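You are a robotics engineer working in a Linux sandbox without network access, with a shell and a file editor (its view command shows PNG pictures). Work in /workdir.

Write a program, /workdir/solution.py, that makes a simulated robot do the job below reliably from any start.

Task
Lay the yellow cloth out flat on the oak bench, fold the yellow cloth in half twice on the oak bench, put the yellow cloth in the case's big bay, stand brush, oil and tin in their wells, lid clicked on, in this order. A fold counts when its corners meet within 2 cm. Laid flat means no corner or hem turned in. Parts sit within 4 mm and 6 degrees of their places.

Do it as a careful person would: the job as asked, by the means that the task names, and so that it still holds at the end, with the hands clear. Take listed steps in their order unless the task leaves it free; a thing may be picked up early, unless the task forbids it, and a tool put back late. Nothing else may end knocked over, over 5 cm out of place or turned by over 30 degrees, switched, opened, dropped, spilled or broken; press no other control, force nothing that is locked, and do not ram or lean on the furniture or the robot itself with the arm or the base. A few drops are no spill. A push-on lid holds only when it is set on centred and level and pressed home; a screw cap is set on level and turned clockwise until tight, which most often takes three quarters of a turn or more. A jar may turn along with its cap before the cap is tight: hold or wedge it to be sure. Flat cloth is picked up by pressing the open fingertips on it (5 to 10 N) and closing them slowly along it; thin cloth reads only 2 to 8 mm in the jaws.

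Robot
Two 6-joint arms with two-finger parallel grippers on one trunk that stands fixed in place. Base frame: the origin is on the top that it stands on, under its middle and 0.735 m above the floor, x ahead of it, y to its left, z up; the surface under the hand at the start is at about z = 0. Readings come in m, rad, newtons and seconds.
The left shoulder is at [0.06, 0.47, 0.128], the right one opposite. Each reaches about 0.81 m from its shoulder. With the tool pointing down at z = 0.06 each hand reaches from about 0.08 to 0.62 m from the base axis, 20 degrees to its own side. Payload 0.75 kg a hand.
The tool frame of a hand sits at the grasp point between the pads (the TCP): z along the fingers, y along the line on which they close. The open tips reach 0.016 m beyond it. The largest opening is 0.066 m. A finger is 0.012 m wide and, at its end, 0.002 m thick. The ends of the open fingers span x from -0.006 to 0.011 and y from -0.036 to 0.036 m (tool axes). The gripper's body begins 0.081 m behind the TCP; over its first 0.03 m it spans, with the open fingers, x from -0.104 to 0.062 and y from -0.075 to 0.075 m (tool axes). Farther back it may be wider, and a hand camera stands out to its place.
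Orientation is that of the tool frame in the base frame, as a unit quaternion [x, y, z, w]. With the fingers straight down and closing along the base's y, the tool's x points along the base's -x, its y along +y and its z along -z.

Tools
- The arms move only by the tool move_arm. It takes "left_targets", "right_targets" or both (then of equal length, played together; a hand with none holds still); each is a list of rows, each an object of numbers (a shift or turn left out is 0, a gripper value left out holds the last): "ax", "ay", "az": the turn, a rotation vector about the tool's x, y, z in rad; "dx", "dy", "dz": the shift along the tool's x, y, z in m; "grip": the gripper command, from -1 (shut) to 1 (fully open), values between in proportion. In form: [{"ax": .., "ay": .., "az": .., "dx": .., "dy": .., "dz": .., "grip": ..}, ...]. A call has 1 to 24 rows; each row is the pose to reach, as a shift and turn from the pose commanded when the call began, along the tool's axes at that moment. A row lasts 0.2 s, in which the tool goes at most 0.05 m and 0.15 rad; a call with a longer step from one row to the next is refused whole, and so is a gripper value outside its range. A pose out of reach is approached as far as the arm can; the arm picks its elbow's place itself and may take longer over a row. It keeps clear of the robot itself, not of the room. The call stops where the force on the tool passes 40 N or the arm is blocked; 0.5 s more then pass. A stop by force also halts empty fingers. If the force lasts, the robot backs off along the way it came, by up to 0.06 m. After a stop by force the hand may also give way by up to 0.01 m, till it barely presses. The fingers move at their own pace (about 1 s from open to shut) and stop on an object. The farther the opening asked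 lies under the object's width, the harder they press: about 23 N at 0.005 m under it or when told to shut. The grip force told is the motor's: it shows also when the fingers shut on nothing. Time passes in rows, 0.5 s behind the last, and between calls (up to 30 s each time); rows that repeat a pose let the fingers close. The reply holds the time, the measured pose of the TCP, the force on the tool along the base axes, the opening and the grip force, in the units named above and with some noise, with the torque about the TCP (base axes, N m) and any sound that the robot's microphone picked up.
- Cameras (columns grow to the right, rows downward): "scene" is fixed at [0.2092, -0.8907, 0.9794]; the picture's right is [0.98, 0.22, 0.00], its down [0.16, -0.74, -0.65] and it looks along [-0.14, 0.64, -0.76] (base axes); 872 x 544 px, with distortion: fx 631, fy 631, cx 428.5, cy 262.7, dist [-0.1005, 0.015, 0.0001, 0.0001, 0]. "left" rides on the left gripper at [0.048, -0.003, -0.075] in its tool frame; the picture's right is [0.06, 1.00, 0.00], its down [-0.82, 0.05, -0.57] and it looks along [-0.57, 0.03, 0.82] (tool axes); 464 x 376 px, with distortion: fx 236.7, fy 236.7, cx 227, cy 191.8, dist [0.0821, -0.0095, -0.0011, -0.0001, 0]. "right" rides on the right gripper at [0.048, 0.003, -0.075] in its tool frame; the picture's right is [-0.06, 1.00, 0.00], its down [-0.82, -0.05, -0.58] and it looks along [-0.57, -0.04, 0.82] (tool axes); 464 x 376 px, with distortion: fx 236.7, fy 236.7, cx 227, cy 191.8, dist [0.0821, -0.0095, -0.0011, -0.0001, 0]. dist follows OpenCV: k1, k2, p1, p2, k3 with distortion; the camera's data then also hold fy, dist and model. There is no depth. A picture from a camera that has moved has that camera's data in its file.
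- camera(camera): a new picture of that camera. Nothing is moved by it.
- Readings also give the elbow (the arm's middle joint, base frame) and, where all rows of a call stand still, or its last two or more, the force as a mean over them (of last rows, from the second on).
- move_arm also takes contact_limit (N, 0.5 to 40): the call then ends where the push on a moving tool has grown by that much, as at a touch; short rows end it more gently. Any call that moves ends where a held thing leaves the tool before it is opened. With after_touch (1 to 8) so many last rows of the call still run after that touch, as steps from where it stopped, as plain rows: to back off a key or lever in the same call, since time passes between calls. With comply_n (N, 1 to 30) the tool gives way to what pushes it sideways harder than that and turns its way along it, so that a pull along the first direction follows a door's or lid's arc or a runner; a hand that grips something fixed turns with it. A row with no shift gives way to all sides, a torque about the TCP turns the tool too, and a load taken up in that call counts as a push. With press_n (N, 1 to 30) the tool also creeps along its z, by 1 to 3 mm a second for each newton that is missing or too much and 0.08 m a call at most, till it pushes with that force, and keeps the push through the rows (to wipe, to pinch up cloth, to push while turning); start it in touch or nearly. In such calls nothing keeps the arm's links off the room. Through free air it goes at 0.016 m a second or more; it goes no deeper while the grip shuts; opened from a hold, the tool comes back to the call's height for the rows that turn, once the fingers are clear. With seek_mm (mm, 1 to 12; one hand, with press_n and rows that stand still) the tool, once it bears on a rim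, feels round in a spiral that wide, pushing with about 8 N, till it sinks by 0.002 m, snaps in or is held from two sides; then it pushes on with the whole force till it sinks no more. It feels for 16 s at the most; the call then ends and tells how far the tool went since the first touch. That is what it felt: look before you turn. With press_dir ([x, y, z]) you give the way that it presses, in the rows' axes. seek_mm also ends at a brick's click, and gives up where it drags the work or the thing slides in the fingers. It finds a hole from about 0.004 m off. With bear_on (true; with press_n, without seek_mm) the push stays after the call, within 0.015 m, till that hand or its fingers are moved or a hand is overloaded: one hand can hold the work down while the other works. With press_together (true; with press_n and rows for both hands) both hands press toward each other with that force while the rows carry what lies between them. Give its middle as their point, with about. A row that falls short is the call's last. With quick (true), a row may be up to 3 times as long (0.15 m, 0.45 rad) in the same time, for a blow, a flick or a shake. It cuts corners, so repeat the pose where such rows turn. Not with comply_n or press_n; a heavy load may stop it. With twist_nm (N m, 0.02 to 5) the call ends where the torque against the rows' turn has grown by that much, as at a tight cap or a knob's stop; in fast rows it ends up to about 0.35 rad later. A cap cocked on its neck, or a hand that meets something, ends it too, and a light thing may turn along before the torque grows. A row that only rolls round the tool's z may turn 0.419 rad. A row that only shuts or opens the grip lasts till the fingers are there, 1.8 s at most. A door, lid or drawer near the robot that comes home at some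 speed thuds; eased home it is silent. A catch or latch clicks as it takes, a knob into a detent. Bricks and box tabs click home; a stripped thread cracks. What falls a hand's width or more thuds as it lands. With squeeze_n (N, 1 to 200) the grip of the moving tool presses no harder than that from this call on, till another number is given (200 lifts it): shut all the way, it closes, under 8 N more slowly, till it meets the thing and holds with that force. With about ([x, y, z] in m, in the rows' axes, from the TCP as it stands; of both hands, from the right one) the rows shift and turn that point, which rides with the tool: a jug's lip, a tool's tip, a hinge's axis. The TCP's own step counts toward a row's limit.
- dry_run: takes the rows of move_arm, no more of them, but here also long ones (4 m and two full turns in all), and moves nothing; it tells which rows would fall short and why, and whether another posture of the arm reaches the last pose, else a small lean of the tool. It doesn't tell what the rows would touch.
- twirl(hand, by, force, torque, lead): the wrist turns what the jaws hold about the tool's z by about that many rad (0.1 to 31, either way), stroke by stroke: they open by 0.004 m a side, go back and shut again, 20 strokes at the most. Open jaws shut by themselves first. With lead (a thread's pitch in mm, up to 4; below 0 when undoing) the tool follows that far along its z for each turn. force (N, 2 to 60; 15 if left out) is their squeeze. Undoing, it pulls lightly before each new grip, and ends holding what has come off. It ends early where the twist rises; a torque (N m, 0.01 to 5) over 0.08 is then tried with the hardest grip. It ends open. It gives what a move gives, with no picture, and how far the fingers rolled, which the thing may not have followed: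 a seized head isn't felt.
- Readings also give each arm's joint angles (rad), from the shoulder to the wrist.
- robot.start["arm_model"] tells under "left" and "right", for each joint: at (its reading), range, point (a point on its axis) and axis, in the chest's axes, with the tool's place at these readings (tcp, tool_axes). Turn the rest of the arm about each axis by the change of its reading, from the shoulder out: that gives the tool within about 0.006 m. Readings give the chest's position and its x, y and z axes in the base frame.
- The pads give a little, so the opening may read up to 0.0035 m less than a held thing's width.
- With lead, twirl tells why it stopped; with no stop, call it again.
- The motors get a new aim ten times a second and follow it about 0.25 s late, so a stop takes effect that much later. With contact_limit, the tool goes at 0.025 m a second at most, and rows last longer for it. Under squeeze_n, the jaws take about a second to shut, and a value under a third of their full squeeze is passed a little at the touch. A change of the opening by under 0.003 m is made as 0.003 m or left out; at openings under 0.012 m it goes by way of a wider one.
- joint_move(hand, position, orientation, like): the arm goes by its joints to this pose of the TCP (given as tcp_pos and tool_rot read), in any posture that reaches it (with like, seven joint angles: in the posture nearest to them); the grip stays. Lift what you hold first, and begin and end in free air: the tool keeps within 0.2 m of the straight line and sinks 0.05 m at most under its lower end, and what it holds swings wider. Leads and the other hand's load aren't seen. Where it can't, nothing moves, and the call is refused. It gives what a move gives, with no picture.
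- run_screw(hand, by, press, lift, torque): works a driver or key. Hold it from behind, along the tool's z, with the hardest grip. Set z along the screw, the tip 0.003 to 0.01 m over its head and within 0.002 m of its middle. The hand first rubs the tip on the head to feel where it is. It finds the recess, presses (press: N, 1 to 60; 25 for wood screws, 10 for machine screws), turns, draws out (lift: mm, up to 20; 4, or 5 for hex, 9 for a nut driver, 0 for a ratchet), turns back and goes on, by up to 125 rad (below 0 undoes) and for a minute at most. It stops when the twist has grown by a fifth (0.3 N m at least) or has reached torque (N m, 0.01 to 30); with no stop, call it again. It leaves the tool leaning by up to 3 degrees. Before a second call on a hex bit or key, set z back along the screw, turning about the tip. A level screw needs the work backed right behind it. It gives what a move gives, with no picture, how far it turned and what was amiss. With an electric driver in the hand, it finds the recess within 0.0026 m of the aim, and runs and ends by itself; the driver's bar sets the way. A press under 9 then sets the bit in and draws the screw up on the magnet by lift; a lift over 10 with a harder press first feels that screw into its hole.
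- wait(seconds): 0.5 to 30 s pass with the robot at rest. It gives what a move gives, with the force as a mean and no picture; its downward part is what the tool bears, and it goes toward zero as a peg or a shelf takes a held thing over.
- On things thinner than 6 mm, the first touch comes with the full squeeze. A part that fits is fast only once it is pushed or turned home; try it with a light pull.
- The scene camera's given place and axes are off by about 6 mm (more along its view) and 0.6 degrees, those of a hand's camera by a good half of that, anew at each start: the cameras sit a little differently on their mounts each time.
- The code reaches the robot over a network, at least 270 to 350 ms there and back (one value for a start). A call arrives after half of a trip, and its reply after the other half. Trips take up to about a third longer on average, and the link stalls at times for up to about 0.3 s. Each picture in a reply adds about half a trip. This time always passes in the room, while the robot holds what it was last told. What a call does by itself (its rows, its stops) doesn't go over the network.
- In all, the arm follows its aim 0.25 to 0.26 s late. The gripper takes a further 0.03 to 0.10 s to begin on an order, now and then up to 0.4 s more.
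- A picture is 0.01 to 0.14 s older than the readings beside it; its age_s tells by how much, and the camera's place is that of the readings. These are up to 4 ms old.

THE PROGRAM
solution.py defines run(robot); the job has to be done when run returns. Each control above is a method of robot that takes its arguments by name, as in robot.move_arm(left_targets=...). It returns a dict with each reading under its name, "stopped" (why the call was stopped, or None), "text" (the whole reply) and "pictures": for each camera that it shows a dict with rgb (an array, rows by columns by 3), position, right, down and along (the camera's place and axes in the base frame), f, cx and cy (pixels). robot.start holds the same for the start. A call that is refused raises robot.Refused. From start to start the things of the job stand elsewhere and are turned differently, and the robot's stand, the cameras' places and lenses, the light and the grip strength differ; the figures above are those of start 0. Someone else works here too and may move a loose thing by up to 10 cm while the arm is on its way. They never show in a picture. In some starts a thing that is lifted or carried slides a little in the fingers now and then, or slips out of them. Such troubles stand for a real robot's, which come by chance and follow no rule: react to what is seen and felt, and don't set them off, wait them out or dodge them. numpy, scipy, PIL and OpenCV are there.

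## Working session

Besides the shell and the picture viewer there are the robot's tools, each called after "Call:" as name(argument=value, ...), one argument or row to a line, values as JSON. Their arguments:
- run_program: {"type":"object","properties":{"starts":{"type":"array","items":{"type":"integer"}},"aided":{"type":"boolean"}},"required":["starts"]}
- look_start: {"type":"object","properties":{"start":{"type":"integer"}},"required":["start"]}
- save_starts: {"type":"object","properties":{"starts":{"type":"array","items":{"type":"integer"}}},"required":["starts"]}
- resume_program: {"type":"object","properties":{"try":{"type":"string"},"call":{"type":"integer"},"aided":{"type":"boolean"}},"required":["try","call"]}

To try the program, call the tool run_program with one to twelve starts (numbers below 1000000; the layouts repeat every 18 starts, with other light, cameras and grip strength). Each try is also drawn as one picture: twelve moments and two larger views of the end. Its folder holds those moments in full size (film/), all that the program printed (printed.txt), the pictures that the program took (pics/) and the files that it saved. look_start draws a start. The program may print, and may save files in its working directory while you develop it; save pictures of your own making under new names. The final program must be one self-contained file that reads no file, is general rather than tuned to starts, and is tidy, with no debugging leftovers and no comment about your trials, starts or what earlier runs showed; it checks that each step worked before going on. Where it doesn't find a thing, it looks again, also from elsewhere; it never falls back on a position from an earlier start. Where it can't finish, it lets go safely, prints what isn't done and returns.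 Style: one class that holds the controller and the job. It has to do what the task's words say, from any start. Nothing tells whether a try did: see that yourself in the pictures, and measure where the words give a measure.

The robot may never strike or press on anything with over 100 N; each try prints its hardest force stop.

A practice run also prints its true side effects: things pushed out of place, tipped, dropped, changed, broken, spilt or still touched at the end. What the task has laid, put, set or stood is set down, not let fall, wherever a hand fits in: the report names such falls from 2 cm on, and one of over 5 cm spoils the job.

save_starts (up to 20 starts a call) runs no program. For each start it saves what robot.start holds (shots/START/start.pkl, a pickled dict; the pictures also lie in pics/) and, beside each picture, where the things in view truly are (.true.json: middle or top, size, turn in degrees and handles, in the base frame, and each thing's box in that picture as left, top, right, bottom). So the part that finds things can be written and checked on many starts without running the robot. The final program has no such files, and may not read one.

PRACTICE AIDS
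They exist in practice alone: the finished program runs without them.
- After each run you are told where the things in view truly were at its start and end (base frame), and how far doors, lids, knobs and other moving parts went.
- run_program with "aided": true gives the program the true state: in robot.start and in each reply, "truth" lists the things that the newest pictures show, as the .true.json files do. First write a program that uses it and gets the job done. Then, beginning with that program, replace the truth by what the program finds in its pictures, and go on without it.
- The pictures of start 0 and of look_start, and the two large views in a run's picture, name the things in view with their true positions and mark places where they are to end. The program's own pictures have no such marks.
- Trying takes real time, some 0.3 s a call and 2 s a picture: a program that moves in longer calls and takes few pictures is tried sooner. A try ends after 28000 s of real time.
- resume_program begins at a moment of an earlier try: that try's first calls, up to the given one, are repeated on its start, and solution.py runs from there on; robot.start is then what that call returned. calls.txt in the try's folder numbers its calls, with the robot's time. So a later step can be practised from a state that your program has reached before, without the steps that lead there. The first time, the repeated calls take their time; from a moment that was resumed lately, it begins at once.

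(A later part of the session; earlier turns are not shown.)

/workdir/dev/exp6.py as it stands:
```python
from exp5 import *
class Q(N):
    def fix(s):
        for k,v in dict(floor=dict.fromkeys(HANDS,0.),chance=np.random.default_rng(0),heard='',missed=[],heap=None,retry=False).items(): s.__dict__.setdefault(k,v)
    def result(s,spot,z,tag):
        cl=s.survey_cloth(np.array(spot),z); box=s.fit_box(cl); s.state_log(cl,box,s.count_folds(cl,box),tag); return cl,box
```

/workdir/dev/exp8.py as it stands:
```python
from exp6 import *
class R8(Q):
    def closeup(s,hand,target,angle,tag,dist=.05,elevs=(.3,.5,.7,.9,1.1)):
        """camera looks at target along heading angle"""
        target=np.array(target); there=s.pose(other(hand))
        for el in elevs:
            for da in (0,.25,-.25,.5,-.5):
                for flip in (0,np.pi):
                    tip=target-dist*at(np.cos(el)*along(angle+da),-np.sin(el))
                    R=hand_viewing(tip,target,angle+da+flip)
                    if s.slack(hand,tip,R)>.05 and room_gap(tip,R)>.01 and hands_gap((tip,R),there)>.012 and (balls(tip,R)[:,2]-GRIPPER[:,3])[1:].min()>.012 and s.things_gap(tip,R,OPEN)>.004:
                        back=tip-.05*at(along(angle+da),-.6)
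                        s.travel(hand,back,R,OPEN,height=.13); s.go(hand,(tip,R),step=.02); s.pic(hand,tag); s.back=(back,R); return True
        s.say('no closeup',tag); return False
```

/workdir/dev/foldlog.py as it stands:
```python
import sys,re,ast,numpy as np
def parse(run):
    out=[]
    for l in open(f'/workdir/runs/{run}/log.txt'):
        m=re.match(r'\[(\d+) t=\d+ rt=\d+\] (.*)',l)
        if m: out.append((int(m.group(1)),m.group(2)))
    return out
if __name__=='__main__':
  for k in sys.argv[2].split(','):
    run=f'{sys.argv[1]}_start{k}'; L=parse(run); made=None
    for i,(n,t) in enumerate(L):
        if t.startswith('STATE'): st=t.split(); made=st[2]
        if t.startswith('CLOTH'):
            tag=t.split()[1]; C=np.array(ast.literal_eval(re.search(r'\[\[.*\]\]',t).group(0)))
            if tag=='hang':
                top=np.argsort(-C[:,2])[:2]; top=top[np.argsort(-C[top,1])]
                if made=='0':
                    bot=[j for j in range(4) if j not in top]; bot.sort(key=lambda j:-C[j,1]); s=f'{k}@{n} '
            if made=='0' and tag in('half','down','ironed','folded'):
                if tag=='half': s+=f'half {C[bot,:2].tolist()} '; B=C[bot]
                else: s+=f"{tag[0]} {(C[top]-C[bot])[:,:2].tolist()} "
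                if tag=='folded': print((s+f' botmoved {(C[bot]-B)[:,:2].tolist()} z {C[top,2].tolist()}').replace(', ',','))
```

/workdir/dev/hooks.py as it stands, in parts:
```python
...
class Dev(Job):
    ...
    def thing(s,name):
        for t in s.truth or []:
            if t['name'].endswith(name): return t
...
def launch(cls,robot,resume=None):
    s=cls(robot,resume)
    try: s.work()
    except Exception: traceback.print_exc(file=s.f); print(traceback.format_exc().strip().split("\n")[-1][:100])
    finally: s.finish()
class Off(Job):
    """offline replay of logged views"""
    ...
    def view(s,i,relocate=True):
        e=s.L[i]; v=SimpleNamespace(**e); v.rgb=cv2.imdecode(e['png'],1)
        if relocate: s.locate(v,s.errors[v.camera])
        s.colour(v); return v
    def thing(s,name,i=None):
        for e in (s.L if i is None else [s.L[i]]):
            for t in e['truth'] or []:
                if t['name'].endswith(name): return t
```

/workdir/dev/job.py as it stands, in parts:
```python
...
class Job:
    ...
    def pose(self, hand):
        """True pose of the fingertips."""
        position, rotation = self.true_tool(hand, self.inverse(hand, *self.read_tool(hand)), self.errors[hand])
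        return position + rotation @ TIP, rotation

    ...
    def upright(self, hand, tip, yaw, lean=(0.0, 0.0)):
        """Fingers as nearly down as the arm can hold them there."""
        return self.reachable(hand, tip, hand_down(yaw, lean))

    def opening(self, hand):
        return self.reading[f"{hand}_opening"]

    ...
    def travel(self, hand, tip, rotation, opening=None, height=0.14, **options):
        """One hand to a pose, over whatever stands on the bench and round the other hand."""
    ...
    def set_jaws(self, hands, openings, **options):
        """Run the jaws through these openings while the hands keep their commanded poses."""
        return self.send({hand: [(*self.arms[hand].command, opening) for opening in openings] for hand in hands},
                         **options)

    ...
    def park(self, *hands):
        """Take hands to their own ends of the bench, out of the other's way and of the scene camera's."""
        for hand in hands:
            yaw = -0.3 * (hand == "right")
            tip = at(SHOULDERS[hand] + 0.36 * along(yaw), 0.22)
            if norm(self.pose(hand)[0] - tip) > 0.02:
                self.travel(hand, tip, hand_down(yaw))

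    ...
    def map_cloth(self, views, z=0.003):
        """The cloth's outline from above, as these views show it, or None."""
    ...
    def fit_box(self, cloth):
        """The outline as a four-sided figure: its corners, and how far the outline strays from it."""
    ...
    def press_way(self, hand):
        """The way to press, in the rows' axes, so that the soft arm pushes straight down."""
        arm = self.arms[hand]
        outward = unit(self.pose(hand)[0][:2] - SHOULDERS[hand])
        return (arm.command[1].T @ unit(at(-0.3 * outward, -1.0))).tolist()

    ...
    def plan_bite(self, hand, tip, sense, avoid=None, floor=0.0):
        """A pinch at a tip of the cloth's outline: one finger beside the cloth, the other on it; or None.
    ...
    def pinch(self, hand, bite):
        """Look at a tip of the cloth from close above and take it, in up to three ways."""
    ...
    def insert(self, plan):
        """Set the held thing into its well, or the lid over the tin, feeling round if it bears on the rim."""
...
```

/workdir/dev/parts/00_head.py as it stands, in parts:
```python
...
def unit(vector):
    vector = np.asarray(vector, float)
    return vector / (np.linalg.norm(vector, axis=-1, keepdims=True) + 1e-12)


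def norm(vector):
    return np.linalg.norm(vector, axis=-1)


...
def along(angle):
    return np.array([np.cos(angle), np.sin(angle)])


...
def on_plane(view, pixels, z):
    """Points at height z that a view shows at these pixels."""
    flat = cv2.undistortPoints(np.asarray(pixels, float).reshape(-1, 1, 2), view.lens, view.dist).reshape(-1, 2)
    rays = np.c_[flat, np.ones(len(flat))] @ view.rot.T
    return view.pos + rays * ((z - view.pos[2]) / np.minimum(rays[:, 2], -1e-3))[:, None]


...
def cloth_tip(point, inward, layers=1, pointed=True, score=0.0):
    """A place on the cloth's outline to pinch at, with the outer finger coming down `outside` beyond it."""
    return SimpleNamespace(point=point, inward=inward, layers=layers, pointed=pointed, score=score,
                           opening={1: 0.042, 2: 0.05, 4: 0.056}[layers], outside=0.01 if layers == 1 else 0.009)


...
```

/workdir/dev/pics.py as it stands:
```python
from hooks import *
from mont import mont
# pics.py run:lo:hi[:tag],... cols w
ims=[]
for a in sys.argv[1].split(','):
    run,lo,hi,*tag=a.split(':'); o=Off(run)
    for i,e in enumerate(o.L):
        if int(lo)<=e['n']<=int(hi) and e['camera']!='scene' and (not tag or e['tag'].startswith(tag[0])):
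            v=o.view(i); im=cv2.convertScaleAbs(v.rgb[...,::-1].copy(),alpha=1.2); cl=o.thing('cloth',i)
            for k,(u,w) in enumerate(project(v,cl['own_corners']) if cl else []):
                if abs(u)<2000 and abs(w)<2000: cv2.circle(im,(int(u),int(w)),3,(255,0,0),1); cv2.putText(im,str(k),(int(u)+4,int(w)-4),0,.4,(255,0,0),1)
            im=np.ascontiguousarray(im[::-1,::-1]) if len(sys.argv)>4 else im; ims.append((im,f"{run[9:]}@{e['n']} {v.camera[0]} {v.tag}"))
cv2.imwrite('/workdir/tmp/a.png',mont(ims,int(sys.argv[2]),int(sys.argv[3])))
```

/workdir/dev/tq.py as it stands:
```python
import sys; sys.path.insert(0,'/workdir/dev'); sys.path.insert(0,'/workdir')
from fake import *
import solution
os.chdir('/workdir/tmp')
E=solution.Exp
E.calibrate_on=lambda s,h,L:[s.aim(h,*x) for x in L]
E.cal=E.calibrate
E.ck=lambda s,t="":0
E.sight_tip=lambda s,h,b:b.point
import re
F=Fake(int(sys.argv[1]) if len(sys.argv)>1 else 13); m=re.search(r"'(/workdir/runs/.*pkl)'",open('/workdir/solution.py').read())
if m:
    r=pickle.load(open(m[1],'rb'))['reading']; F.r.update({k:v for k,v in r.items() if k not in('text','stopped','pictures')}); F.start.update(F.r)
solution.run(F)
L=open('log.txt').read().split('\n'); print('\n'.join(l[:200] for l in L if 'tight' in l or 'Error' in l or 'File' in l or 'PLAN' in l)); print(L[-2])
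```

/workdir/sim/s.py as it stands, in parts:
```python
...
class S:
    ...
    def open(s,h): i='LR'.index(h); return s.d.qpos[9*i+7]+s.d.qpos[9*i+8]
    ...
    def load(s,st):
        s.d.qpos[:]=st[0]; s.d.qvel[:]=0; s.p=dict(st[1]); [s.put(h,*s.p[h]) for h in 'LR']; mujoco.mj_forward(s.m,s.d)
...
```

View /workdir/tmp/a.png

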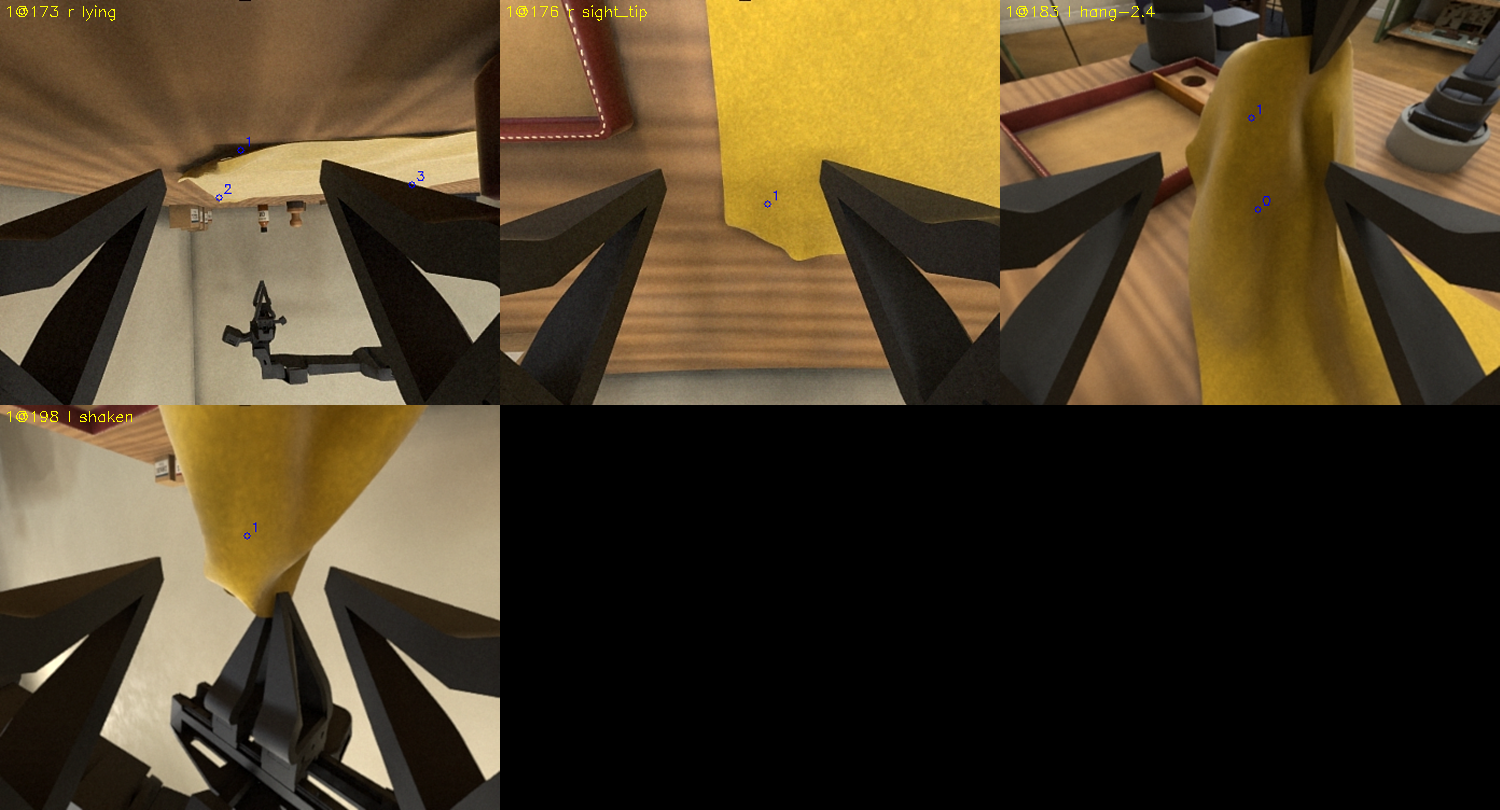

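```bash
cd /workdir/dev; python3 - <<'E'
from hooks import *
o=Off('067_start1'); ims=[]
for i,(c,n) in ((0,((215,160),(130,65))),(1,((255,215),(130,65))),(3,((225,165),(130,110)))):
    v=o.view(i); im=cv2.getRectSubPix(v.rgb[...,::-1].copy(),n,c); im=(255*(im/255.)**.6).astype(np.uint8); im=cv2.resize(im,None,fx=6,fy=6,interpolation=cv2.INTER_CUBIC)[::-1,::-1]; ims.append(im); print(v.pos,o.thing('cloth',i)['own_corners'][1])
L=np.vstack(ims[:2]); R=np.zeros_like(L); R[:ims[2].shape[0]]=ims[2]
cv2.imwrite('/workdir/tmp/a.png',np.hstack([L,R]))
E
```

```text
[ 0.4535 -0.2395  0.0373] [0.455, -0.097, 0.001]
[ 0.3743 -0.1089  0.1647] [0.455, -0.097, 0.001]
[0.185  0.077  0.1825] [0.304, -0.018, 0.178]
```

View /workdir/tmp/a.png

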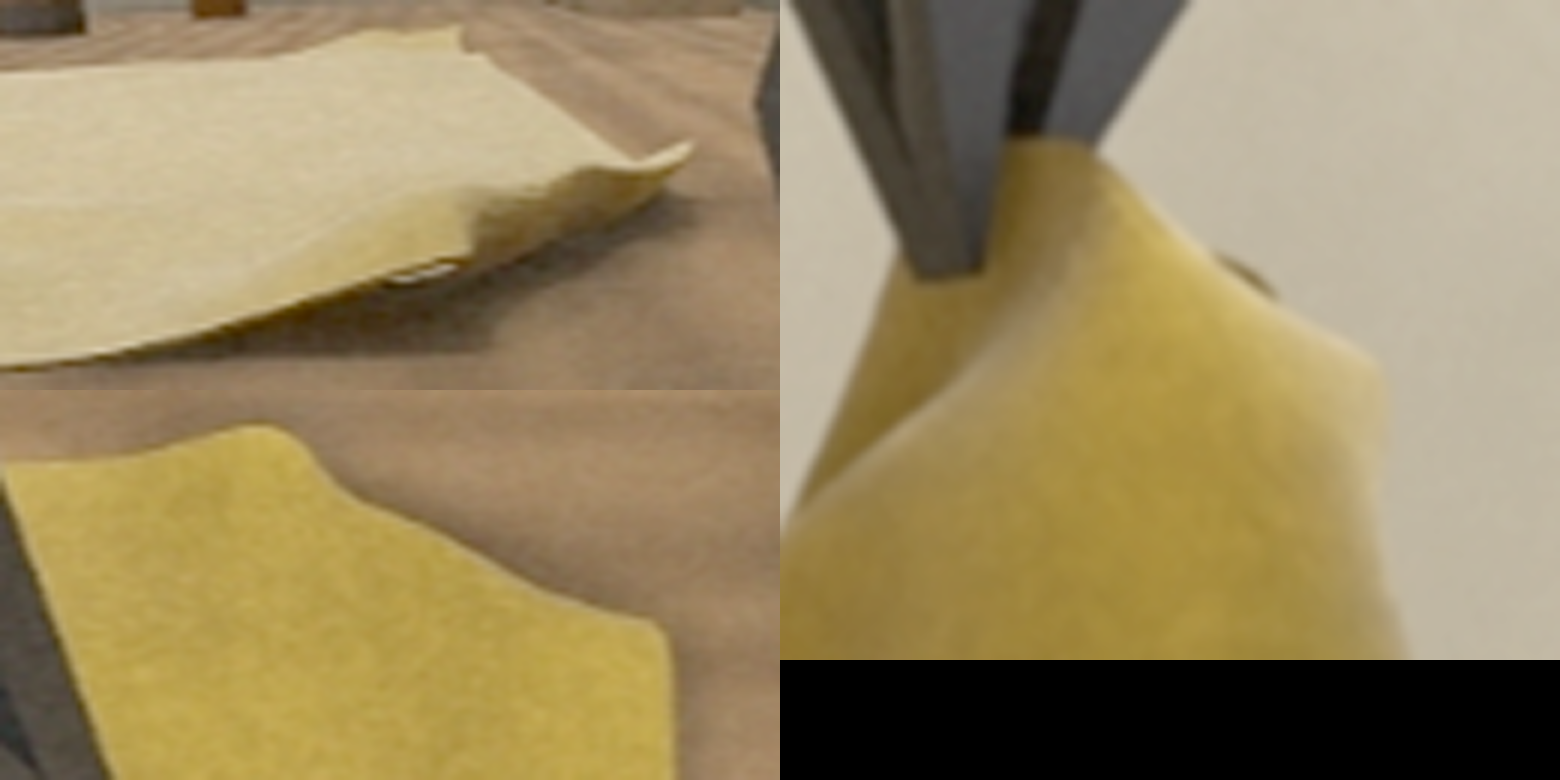

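```bash
cd /workdir/dev; python3 - <<'E'
from hooks import *
o=Off('067_start1'); v=o.view(1)
m=((v.yellowness-v.redness)>.34).astype(np.uint8); m[:, 322:]=0
c=max(cv2.findContours(m,cv2.RETR_EXTERNAL,cv2.CHAIN_APPROX_NONE)[0],key=len)[:,0]
c=c[(c[:,1]>150)&(c[:,0]<320)]
for z in (.003,.01): print(z,(on_plane(v,c[::7],z)[:,:2]*1e3).round().astype(int).tolist())
# the blunt-corner shoulders in all ear maps
for run,ns in (('052_start1',(170,206,241,275,310)),('052_start5',(183,213,249,282)),('052_start11',(171,204,237,270))):
    o=Off(run)
    for n in ns:
        m=[m for m in o.maps if o.L[m['views'][-1]]['n']==n][0]
        cl=o.map_cloth([o.view(i) for i in m['views']]); b=o.fit_box(cl); k=b.blunt.argmax(); P=b.corners[k]; e1=unit(b.corners[(k+1)%4]-P); e2=unit(b.corners[k-1]-P)
        L=np.c_[(cl.outline-P)@e1,(cl.outline-P)@e2]*1e3; T=m['truth']; t=(T[1,:2]-P); t=np.array([t@e1,t@e2])*1e3
        print(run,n,'shoulders',L[L[:,1]<3][:,0].min().round(),L[L[:,0]<3][:,1].min().round(),'tip',t.round(), 'sides true',(norm(T-np.roll(T,-1,0))*1e3).round())
E
```

```text
0.003 [[422, -126], [427, -127], [433, -127], [438, -127], [444, -127], [449, -128], [455, -128], [461, -128], [468, -127], [470, -122], [472, -116], [474, -111], [478, -106], [483, -100], [487, -94], [491, -89], [494, -83], [501, -79], [504, -73], [502, -67], [501, -61], [499, -55], [498, -50], [498, -44], [493, -40], [487, -44], [482, -44], [475, -47], [469, -49], [463, -52], [457, -55], [451, -57], [445, -59], [439, -62], [434, -62], [429, -62], [426, -53], [429, -47]]
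0.01 [[420, -125], [425, -126], [430, -126], [435, -126], [441, -127], [446, -127], [452, -127], [457, -127], [464, -126], [466, -121], [468, -116], [470, -111], [474, -106], [478, -100], [482, -95], [486, -89], [489, -84], [496, -80], [498, -74], [496, -69], [496, -63], [494, -58], [493, -52], [492, -47], [488, -43], [482, -47], [477, -47], [471, -50], [465, -52], [459, -55], [453, -57], [447, -59], [442, -61], [436, -64], [431, -64], [426, -64], [424, -55], [427, -50]]
052_start1 170 shoulders 45.0 32.0 tip [29. 41.] sides true [273. 283. 311. 303.]
052_start1 206 shoulders 35.0 28.0 tip [22. 24.] sides true [289. 287. 311. 307.]
052_start1 241 shoulders 40.0 31.0 tip [32. 31.] sides true [281. 280. 310. 306.]
052_start1 275 shoulders 35.0 32.0 tip [29. 27.] sides true [287. 281. 311. 308.]
052_start1 310 shoulders 42.0 44.0 tip [19. 33.] sides true [280. 291. 312. 307.]
052_start5 183 shoulders 37.0 29.0 tip [38. 28.] sides true [287. 272. 311. 303.]
052_start5 213 shoulders 29.0 39.0 tip [39. 22.] sides true [283. 275. 303. 303.]
052_start5 249 shoulders 28.0 36.0 tip [31. 17.] sides true [292. 283. 305. 299.]
052_start5 282 shoulders 27.0 33.0 tip [35. 32.] sides true [284. 279. 309. 299.]
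052_start11 171 shoulders 44.0 45.0 tip [35. 40.] sides true [273. 269. 306. 302.]
052_start11 204 shoulders 32.0 28.0 tip [17. 20.] sides true [291. 284. 307. 304.]
052_start11 237 shoulders 35.0 38.0 tip [32. 24.] sides true [287. 274. 309. 307.]
052_start11 270 shoulders 30.0 39.0 tip [30. 20.] sides true [284. 276. 311. 307.]
```

```bash
cd /workdir/dev; python3 - <<'E'
from hooks import *
import glob
seen=set(); D=[]
for f in sorted(glob.glob('/workdir/runs/0[456]*/log.pkl')):
    try: L=pickle.load(open(f,'rb'))['views']
    except Exception: continue
    for e in L:
        for t in e.get('truth') or []:
            if t['name'].endswith('cloth') and 'own_corners' in t:
                C,O=np.array(t['corners']),np.array(t['own_corners'])
                for c in C:
                    d=norm(O-c); k=d.argmin()
                    if .004<d[k]<.07 and t['lies_open']>.9:
                        key=(f,tuple((c*300).round()))
                        if key not in seen: seen.add(key); D.append((int(round(d[k]*1e3)),int(k),(c*1e3).round().tolist(),np.sort(d*1e3).round().tolist()))
import collections
print(sorted(collections.Counter(d[0] for d in D).items()))
for d in D[:14]: print(d)
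E
```

```text
[(10, 1), (13, 6), (14, 22), (15, 31), (16, 11), (17, 3), (18, 1), (19, 2), (20, 3), (21, 2), (22, 1), (23, 3), (24, 2), (25, 5), (26, 4), (27, 12), (28, 15), (29, 7), (30, 10), (31, 5), (32, 5), (33, 2), (34, 5), (35, 3), (36, 5), (37, 5), (38, 6), (39, 3), (41, 3), (42, 4), (44, 1), (46, 1), (51, 1), (54, 1), (61, 1)]
(28, 2, [458.0, 194.0, 31.0], [28.0, 274.0, 294.0, 401.0])
(25, 2, [368.0, 230.0, 15.0], [25.0, 269.0, 306.0, 406.0])
(26, 2, [371.0, 231.0, 12.0], [26.0, 247.0, 305.0, 407.0])
(32, 1, [145.0, 208.0, 11.0], [32.0, 207.0, 306.0, 401.0])
(32, 1, [145.0, 207.0, 12.0], [32.0, 208.0, 297.0, 401.0])
(32, 2, [434.0, 160.0, 21.0], [32.0, 262.0, 310.0, 402.0])
(23, 0, [206.0, 173.0, 9.0], [23.0, 277.0, 301.0, 405.0])
(31, 3, [403.0, 217.0, 22.0], [31.0, 269.0, 302.0, 404.0])
(41, 0, [450.0, 215.0, 22.0], [41.0, 263.0, 305.0, 405.0])
(44, 3, [443.0, 206.0, 18.0], [44.0, 260.0, 306.0, 403.0])
(13, 2, [419.0, 165.0, 32.0], [13.0, 282.0, 286.0, 397.0])
(14, 3, [191.0, 201.0, 1.0], [14.0, 294.0, 303.0, 419.0])
(24, 2, [469.0, 187.0, 20.0], [24.0, 262.0, 289.0, 403.0])
(15, 3, [198.0, 206.0, 1.0], [15.0, 282.0, 293.0, 418.0])
```

```bash
cd /workdir/dev
cat > ../solution.py <<'E'
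import sys; sys.path.insert(0,'/workdir/dev')
from exp8 import *
class Exp(R8):
    def work(s):
        s.fix(); s.heap=None; s.C('start')
        P=np.array([.496,-.126]); inw=3*np.pi/4; u=along(inw); pin=P+.21*u
        R=s.upright('left',at(pin,0),-1.0,-.25*u)
        s.park('right'); s.travel('left',at(pin,.04),R,0.,height=.08); s.go('left',(at(pin,.008),R),step=.008)
        s.set_jaws(['left'],[0.]*6,press_n=12,press_dir=s.press_way('left'),bear_on=True); s.st('left','pin')
        h='right'; pt=P+.026*u
        for k,sq in enumerate((4,8)):
            tip=cloth_tip(pt,inw,1,False)
            b=s.plan_bite(h,tip,-1,s.pose('left')) or s.plan_bite(h,tip,1,s.pose('left'))
            if not s.pinch(h,b): return
            s.C('held'); s.pic(h,'held')
            s.set_jaws([h],[0.]*3,squeeze_n=sq); s.st(h,'soft')
            for d in (.015,.03,.04,.05,.06,.075,.09):
                s.go(h,(at(b.grip-d*u,.02+.1*d),b.rotation),step=.004,free=False); s.st(h,f'd{d}'); s.C(f'pull')
                if d in (.04,.06): s.pic(h,f'{d}')
                if s.opening(h)<.0004 and d>.05: break
            s.set_jaws([h],[.02]*2,squeeze_n=200); s.go(h,(at(b.spot,.06),b.rotation,OPEN),step=.02); s.pic(h,'after'); s.C('after'); s.st('left')
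            if norm(s.T()[1,:2]-pin)>.195: break
        s.ck('done')
def run(robot): launch(Exp,robot,'/workdir/runs/052_start1/ck_170.pkl')
E
python3 tq.py 1
```

```text
[210 t=399 rt=0] END
```

Call:
resume_program(
  try="052_start1",
  call=170,
  aided=true,
)

```text
start 1: the program ran to its end; ended at 412 s after 42 calls; force stops 0; side effects: care cloth is still touched; picture: runs/068_start1/film.png
truly, at the start (base frame, m): yellow cloth middle [0.249, 0.031, 0.011], its own corners [[0.173, 0.045, 0.001], [0.193, -0.045, 0.001], [0.315, -0.023, 0.004], [0.277, 0.191, 0.001]], 33% lying open; oak bench top [0.225, 0.035, 0.0], turned -90.0 degrees; case's big bay top [0.287, -0.29, 0.005], turned -90.0 degrees; small wax tin middle [0.006, 0.218, 0.013], turned -139.0 degrees; small oil bottle middle [0.153, 0.14, 0.04], turned -56.0 degrees; round polish brush middle [0.242, 0.228, 0.032], turned -42.0 degrees; small wax tin lid middle [0.231, 0.431, 0.006], turned 65.0 degrees; small carton of corners middle [0.59, -0.481, 0.025], turned -86.0 degrees; small carton of zip pulls middle [0.59, -0.403, 0.029], turned -90.0 degrees; small carton of sliders middle [0.59, -0.325, 0.033], turned -93.0 degrees; care case middle [0.24, -0.29, 0.016], turned -90.0 degrees; small carton of toggles middle [0.59, 0.331, 0.025], turned -85.0 degrees; small carton of clasps middle [0.59, 0.409, 0.029], turned -93.0 degrees; small carton of strap ends middle [0.59, 0.487, 0.033], turned -91.0 degrees
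truly, at the end (base frame, m): yellow cloth middle [0.358, 0.012, 0.003], its own corners [[0.235, -0.149, 0.001], [0.486, -0.083, 0.001], [0.516, 0.137, 0.01], [0.207, 0.158, 0.001]], 84% lying open; oak bench top [0.225, 0.035, 0.0], turned -90.0 degrees; case's big bay top [0.287, -0.29, 0.005], turned -90.0 degrees; small wax tin middle [0.305, 0.499, 0.013], turned -27.0 degrees; small oil bottle middle [0.403, 0.499, 0.04], turned 23.0 degrees; round polish brush middle [0.33, 0.399, 0.032], turned -4.0 degrees; small wax tin lid middle [0.231, 0.431, 0.006], turned 65.0 degrees; small carton of sliders middle [0.59, -0.325, 0.033], turned -93.0 degrees; care case middle [0.24, -0.29, 0.016], turned -90.0 degrees; small carton of zip pulls middle [0.59, -0.403, 0.029], turned -90.0 degrees; small carton of toggles middle [0.59, 0.331, 0.025], turned -85.0 degrees; small carton of corners middle [0.59, -0.481, 0.025], turned -86.0 degrees
```

```bash
cd /workdir/dev; grep -v "  pic\|sighted" ../runs/068_start1/log.txt | cut -d']' -f2- | cut -c1-130; python3 pics.py 068_start1:170:215 5 310
```

```text
 CLOTH start [[183, -123, 1], [455, -97, 1], [497, 183, 8], [186, 180, 1]] 0.98 0.011
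 pin left [0.347  0.0212 0.0042] off [-0.5 -1.3 -3.8] F [1.2, -0.8, 16.8] open 0.0 17.5
 closed right [ 0.4569 -0.0843  0.0082] off [-10.9  14.9   0.1] F [3.2, -1.3, 9.5] open 0.0021 22.8
 pinch right [ 0.4755 -0.1069] yaw 0.79 tilt 0.45 True 0.0021
 CLOTH held [[188, -128, 1], [451, -88, 8], [498, 182, 8], [187, 178, 1]] 0.95 0.023
 soft right [ 0.4529 -0.0871  0.0094] off [  0.1  -2.8 -10.6] F [6.9, 6.4, -3.8] open 0.0024 5.0
 d0.015 right [ 0.4601 -0.0982  0.0147] off [-3.4 -3.3 -6.8] F [-2.0, -0.7, -6.0] open 0.0024 5.5
 CLOTH pull [[188, -128, 1], [459, -99, 14], [500, 177, 8], [189, 178, 1]] 0.96 0.029
 d0.03 right [ 0.4692 -0.1057  0.0187] off [-4.9 -0.2 -4.3] F [-3.2, -0.6, -4.7] open 0.0024 5.3
 CLOTH pull [[195, -131, 1], [468, -107, 18], [505, 167, 9], [195, 175, 1]] 0.95 0.033
 d0.04 right [ 0.4745 -0.1102  0.0203] off [-6.6  2.4 -3.7] F [-4.2, -0.1, -3.7] open 0.0024 5.5
 CLOTH pull [[204, -136, 1], [473, -111, 19], [507, 161, 9], [197, 171, 1]] 0.93 0.034
 d0.05 right [ 0.4795 -0.1148  0.0228] off [-8.7  4.8 -2.2] F [-7.4, 1.6, 0.7] open 0.0028 4.7
 CLOTH pull [[214, -140, 1], [478, -116, 22], [509, 153, 9], [200, 166, 1]] 0.9 0.037
 d0.06 right [ 0.4833 -0.1175  0.0237] off [-12.    9.2  -2.3] F [-13.0, -1.4, -1.5] open 0.0032 5.1
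 CLOTH pull [[222, -143, 1], [483, -118, 23], [511, 148, 9], [202, 163, 1]] 0.89 0.038
 d0.075 right [ 0.4948 -0.1285  0.0248] off [-11.1   8.8  -2.7] F [-11.6, -0.3, -0.1] open 0.0053 3.4
 CLOTH pull [[232, -148, 1], [493, -129, 18], [514, 142, 10], [205, 159, 1]] 0.87 0.028
 d0.09 right [ 0.4991 -0.1318  0.0268] off [-17.4  16.1  -2.2] F [-17.2, 0.6, -1.0] open 0.0059 5.3
 CLOTH pull [[236, -148, 1], [497, -132, 19], [515, 138, 9], [206, 158, 1]] 0.87 0.029
 CLOTH after [[236, -148, 1], [484, -113, 1], [515, 139, 9], [206, 158, 1]] 0.83 0.031
  left [0.3484 0.0198 0.0044] off [ 0.9 -2.7 -3.6] F [2.0, -1.4, 14.9] open 0.0 18.0
 closed right [ 0.4569 -0.0806  0.0085] off [-12.3  15.7   0.3] F [3.2, 1.6, 10.8] open 0.0038 5.3
 pinch right [ 0.4769 -0.1041] yaw 0.79 tilt 0.45 True 0.0021
 CLOTH held [[236, -148, 1], [464, -81, 0], [515, 139, 9], [206, 158, 1]] 0.81 0.029
 soft right [ 0.4517 -0.0812  0.0102] off [-2.6  0.2 -9.8] F [4.0, 4.3, -2.6] open 0.0024 7.6
 d0.015 right [ 0.4608 -0.094   0.0124] off [-4.1 -2.  -9.1] F [-0.4, -0.5, -5.3] open 0.0024 7.7
 CLOTH pull [[236, -148, 1], [470, -91, 2], [515, 139, 10], [206, 158, 1]] 0.83 0.031
 d0.03 right [ 0.4726 -0.1047  0.016 ] off [-2.9 -2.  -7. ] F [-1.8, -1.5, -4.3] open 0.0024 7.9
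 CLOTH pull [[236, -148, 1], [482, -101, 5], [515, 139, 10], [206, 158, 1]] 0.85 0.026
 d0.04 right [ 0.4789 -0.1099  0.0187] off [-3.7 -0.1 -5.3] F [-2.9, -0.5, -4.7] open 0.0024 7.7
 CLOTH pull [[236, -148, 1], [488, -107, 8], [515, 139, 10], [206, 158, 1]] 0.86 0.026
 d0.05 right [ 0.484  -0.1154  0.02  ] off [-5.6  1.4 -5. ] F [-1.0, 1.2, -4.5] open 0.0024 7.1
 CLOTH pull [[236, -148, 1], [494, -112, 9], [515, 139, 10], [206, 158, 1]] 0.87 0.027
 d0.06 right [ 0.4895 -0.12    0.0227] off [-7.2  3.9 -3.3] F [-5.6, 0.6, -4.5] open 0.0024 7.6
 CLOTH pull [[236, -148, 1], [499, -116, 12], [515, 140, 10], [206, 158, 1]] 0.87 0.03
 d0.075 right [ 0.4961 -0.1249  0.0247] off [-11.2   9.6  -2.8] F [-14.8, -1.1, -1.2] open 0.0024 7.9
 CLOTH pull [[235, -149, 1], [505, -121, 14], [515, 140, 10], [206, 158, 1]] 0.88 0.032
 d0.09 right [ 0.5003 -0.129   0.025 ] off [-17.6  16.1  -4. ] F [-16.8, 0.7, -0.6] open 0.0024 8.2
 CLOTH pull [[235, -149, 1], [509, -125, 14], [515, 137, 10], [207, 158, 1]] 0.87 0.032
 CLOTH after [[235, -149, 1], [486, -83, 1], [516, 137, 10], [207, 158, 1]] 0.84 0.025
  left [0.3486 0.0195 0.0044] off [ 1.1 -3.  -3.6] F [2.1, -2.4, 12.7] open 0.0 17.9
 CHECKPOINT done 212
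 END
```

View /workdir/tmp/a.png

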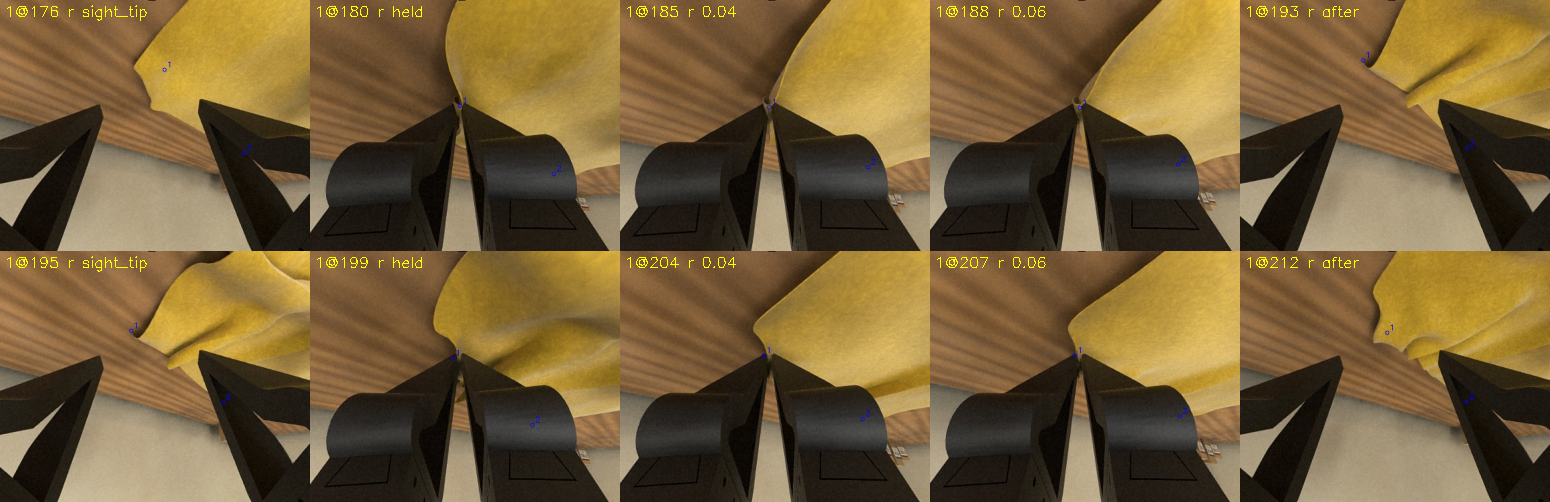

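```bash
cd /workdir/dev; cat > earstat.py <<'E'
import sys,re,ast,glob,numpy as np
from foldlog import parse
def run(r):
    out=[]; last=None
    for n,t in parse(r):
        if t.startswith('CLOTH') and ' span ' in t:
            C=np.array(ast.literal_eval(re.search(r'\[\[.*\]\]',t).group(0))); w=t.split()
            out.append(f"s{float(w[2])*1e3:.0f}:"+','.join(f'c{i}{C[i,2]-340:+d}' for i in range(4) if C[i,2]>280)+f"({float(w[3])*1e3:.1f},{float(w[4])*1e3:.1f})")
        if t.startswith('CLOTH survey'):
            C=np.array(ast.literal_eval(re.search(r'\[\[.*\]\]',t).group(0))); op=float(t.split()[-2])
            s=np.linalg.norm(C-np.roll(C,-1,0),axis=1); short=[i for i in range(4) if max(s[i],s[i-1])<293]
            out.append(f"| {op*100:.0f}"+(f" EAR{short}" if op>.9 and short else ''))
    return out
for k in sys.argv[2].split(','):
    try: print(k,' '.join(run(f'{sys.argv[1]}_start{k}')[:int(sys.argv[3])]))
    except Exception as e: print(k,e)
E
ls ../runs | grep "^040" | tr '\n' ' '; python3 earstat.py 040 $(ls ../runs | grep "^040" | sed 's/.*start//' | tr '\n' ',' | sed 's/,$//') 14; python3 earstat.py 052 2,3,4,6,12,13,1,5,11 14
```

```text
040_start13 040_start14 040_start15 040_start2 040_start20 040_start21 040_start22 040_start3 040_start4 040_start7 13 | 30 s337:c1+7,c3+5(1.1,1.4) | 40 s261:c1+23,c2-3(1.8,2.7) | 98 | 50 | 47 s186:c1+4,c2-14(2.0,2.0) | 81 s281:c0+11,c1+8(1.7,1.3) | 94 s287:c0+0,c1-6(1.7,1.3) | 97 | 51
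14 | 30 s309:c2-18,c3+4(1.6,1.6) | 96 s300:c0-1,c1+0(1.6,1.4) | 99 | 48 | 30 s244:c0-49,c2+8(2.4,2.4) | 41 s203:c2+8,c3+1(1.6,1.9) | 70 s224:c0+13,c1+5(1.6,1.9) | 83 s291:c1-15,c2-6(2.2,1.9)
15 | 34 s323:c1-25,c3+4(1.5,2.5) | 44 s293:c2+6,c3+10(1.3,1.3) | 96 | 50 | 26 | 24
2 | 30 s317:c1-32,c3-57(2.2,1.8) | 72 s297:c0+6,c3+2(1.5,1.3) | 95 | 51 s242:(2.5,2.5) | 46 s346:c1+11,c2-54,c3-5(1.8,1.5) | 39 s344:c1-2(1.8,1.5) | 76 s311:c0+6,c3-26(1.8,1.5) | 90
20 | 30 s316:c1-34,c3-47(2.0,1.7) | 75 s296:c0+8,c3+1(1.3,1.3) | 96 | 51 | 26 | 25
21 | 28 s217:c1-14,c2+0(1.6,2.0) | 58 s217:c0-31,c3-20(2.3,2.3) | 88 s277:c1+8,c2-5(1.6,1.6) | 94 EAR[0, 3] s285:c0+3,c1+16(1.6,1.6) | 98 EAR[3] s290:c0+5,c1+8(1.6,1.6) | 97 EAR[3] s289:c0+13,c1+13(1.6,1.6) | 98 | 50
22 | 26 s336:c1+8,c3-21(1.6,1.9) | 53 s299:c0+11,c1-25(1.6,2.2) | 90 s272:c0+0,c3+24(1.5,1.3) | 96 | 51 | 26 | 24
3 | 28 | 28 s297:c1-29,c3-49(1.6,2.5) | 44 s345:c1-11,c3-13(2.0,2.2) | 60 s287:c0+10,c1+9(1.6,1.8) | 96 | 50 s237:(2.3,2.2) | 42 s274:c0-13,c1-10,c2+4,c3-6(2.2,2.0) | 46 s241:(1.8,2.0)
4 | 26 s347:c1+1,c3-20(2.0,2.3) | 46 s313:c0-7,c1-35(1.7,3.5) | 72 s309:c0-4,c1-43(1.4,2.9) | 80 s221:c2+3,c3+23(1.7,2.0) | 86 s320:c0+9,c1+3(1.4,7.8) | 100 | 50 s244:(2.0,2.3) | 43
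7 | 37 s275:c2+2,c3-2(1.4,1.0) | 99 | 50 | 50 | 41 s131:c0-4,c3-14(1.8,1.8) | 61 s176:c1+8,c2+8(1.4,1.8) | 68 s191:c1-3,c2+8(1.0,1.8) | 71 s283:c0-56,c1-50(1.8,1.4) | 72
2 | 30 s336:c1-29,c3+8(1.8,1.8) | 44 s319:c1-47(0.0,4.0) | 41 s342:c1-43,c3-6(2.0,2.0) | 46 s287:c0-7,c3+27(1.8,3.5) | 79 s276:c0+21,c3+2(1.8,1.8) | 97 EAR[0] | 74 s282:c1-51,c2-1(2.0,2.2) | 76
3 | 28 | 28 s207:c0-28,c3-9(2.0,2.0) | 84 s282:c2-8,c3-19(1.4,2.2) | 98 | 51 | 27 | 27 | 27 | 27 | 27 | 27 | 27
4 | 26 s340:c1-5,c3+0(2.0,2.0) | 40 s283:c0-8,c1-37(1.4,2.3) | 87 s292:c0-7,c1-35(1.7,1.7) | 86 s279:c0-6,c3+23(1.7,2.3) | 93 EAR[1] s279:c2+17,c3+8(1.7,1.7) | 97 | 72 s273:c0-21,c1-10(2.0,2.3) | 77
6 | 32 s341:c1-29,c3-2(1.7,1.7) | 42 s286:c0+19,c1-29(1.7,2.7) | 64 s286:c0+17,c1-31(1.7,11.8) | 95 s287:c0+18,c3+7(3.4,1.9) | 99 | 78 s281:c1-9,c2-38(2.1,1.9) | 74 s279:c0-6,c3-2(2.3,1.9) | 98
12 | 35 s347:c1-28,c3+9(1.6,1.8) | 43 s276:c0-2,c1+0(1.6,1.6) | 84 s274:c0-3,c1+7(1.4,2.0) | 90 s269:c0-2,c3-7(1.4,1.8) | 99 s276:c1-2,c2-6(1.6,1.6) | 97 | 49 | 29 | 29
13 | 30 s299:c1-32,c3+19(1.5,2.0) | 46 s200:c1-37,c2-9(2.0,2.0) | 58 s240:c0-4,c1-8(1.1,2.5) | 66 s268:c2+7,c3+5(2.0,1.8) | 92 | 50 | 28 | 26 s82:(2.2,2.2) | 26
1 | 33 s208:c0-29,c3-7(1.8,1.8) | 91 EAR[0, 1] s252:c1-10,c2+17(1.8,2.8) | 98 EAR[1] s277:c0-4,c3-6(1.8,1.8) | 99 EAR[1] s276:c1-6,c2+20(1.8,1.8) | 99 EAR[1] s279:c0-2,c3-1(1.8,1.8) | 99 EAR[1] s245:c1+0,c2+19(1.8,1.8) | 98 EAR[1] s272:c0+8,c3-3(1.8,1.8)
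5 | 33 s341:c1-41,c3+14(1.6,1.6) | 50 s270:c0+22,c1-23(1.5,2.2) | 93 EAR[1] s282:c0+24,c3-4(1.6,1.8) | 97 EAR[1] s245:c1-12,c2+15(1.6,1.6) | 98 EAR[1] s283:c0+12,c3-7(1.1,1.8) | 98 EAR[1] s278:c1-3,c2+19(1.8,1.6) | 98 EAR[1] s284:c0+11,c3-6(1.6,1.8)
11 | 34 s205:c3-9(1.7,2.0) | 88 s237:c1-27,c2+17(1.7,1.7) | 97 EAR[1] s273:c0-4,c3-2(1.7,1.7) | 97 EAR[1] s265:c1-5,c2+21(1.7,2.0) | 98 EAR[1] s266:c0+7,c3-5(1.7,1.7) | 99 EAR[1] s252:c1-9,c2+19(1.7,1.7) | 98 EAR[1] s270:c0+4,c3-4(1.7,1.7)
```

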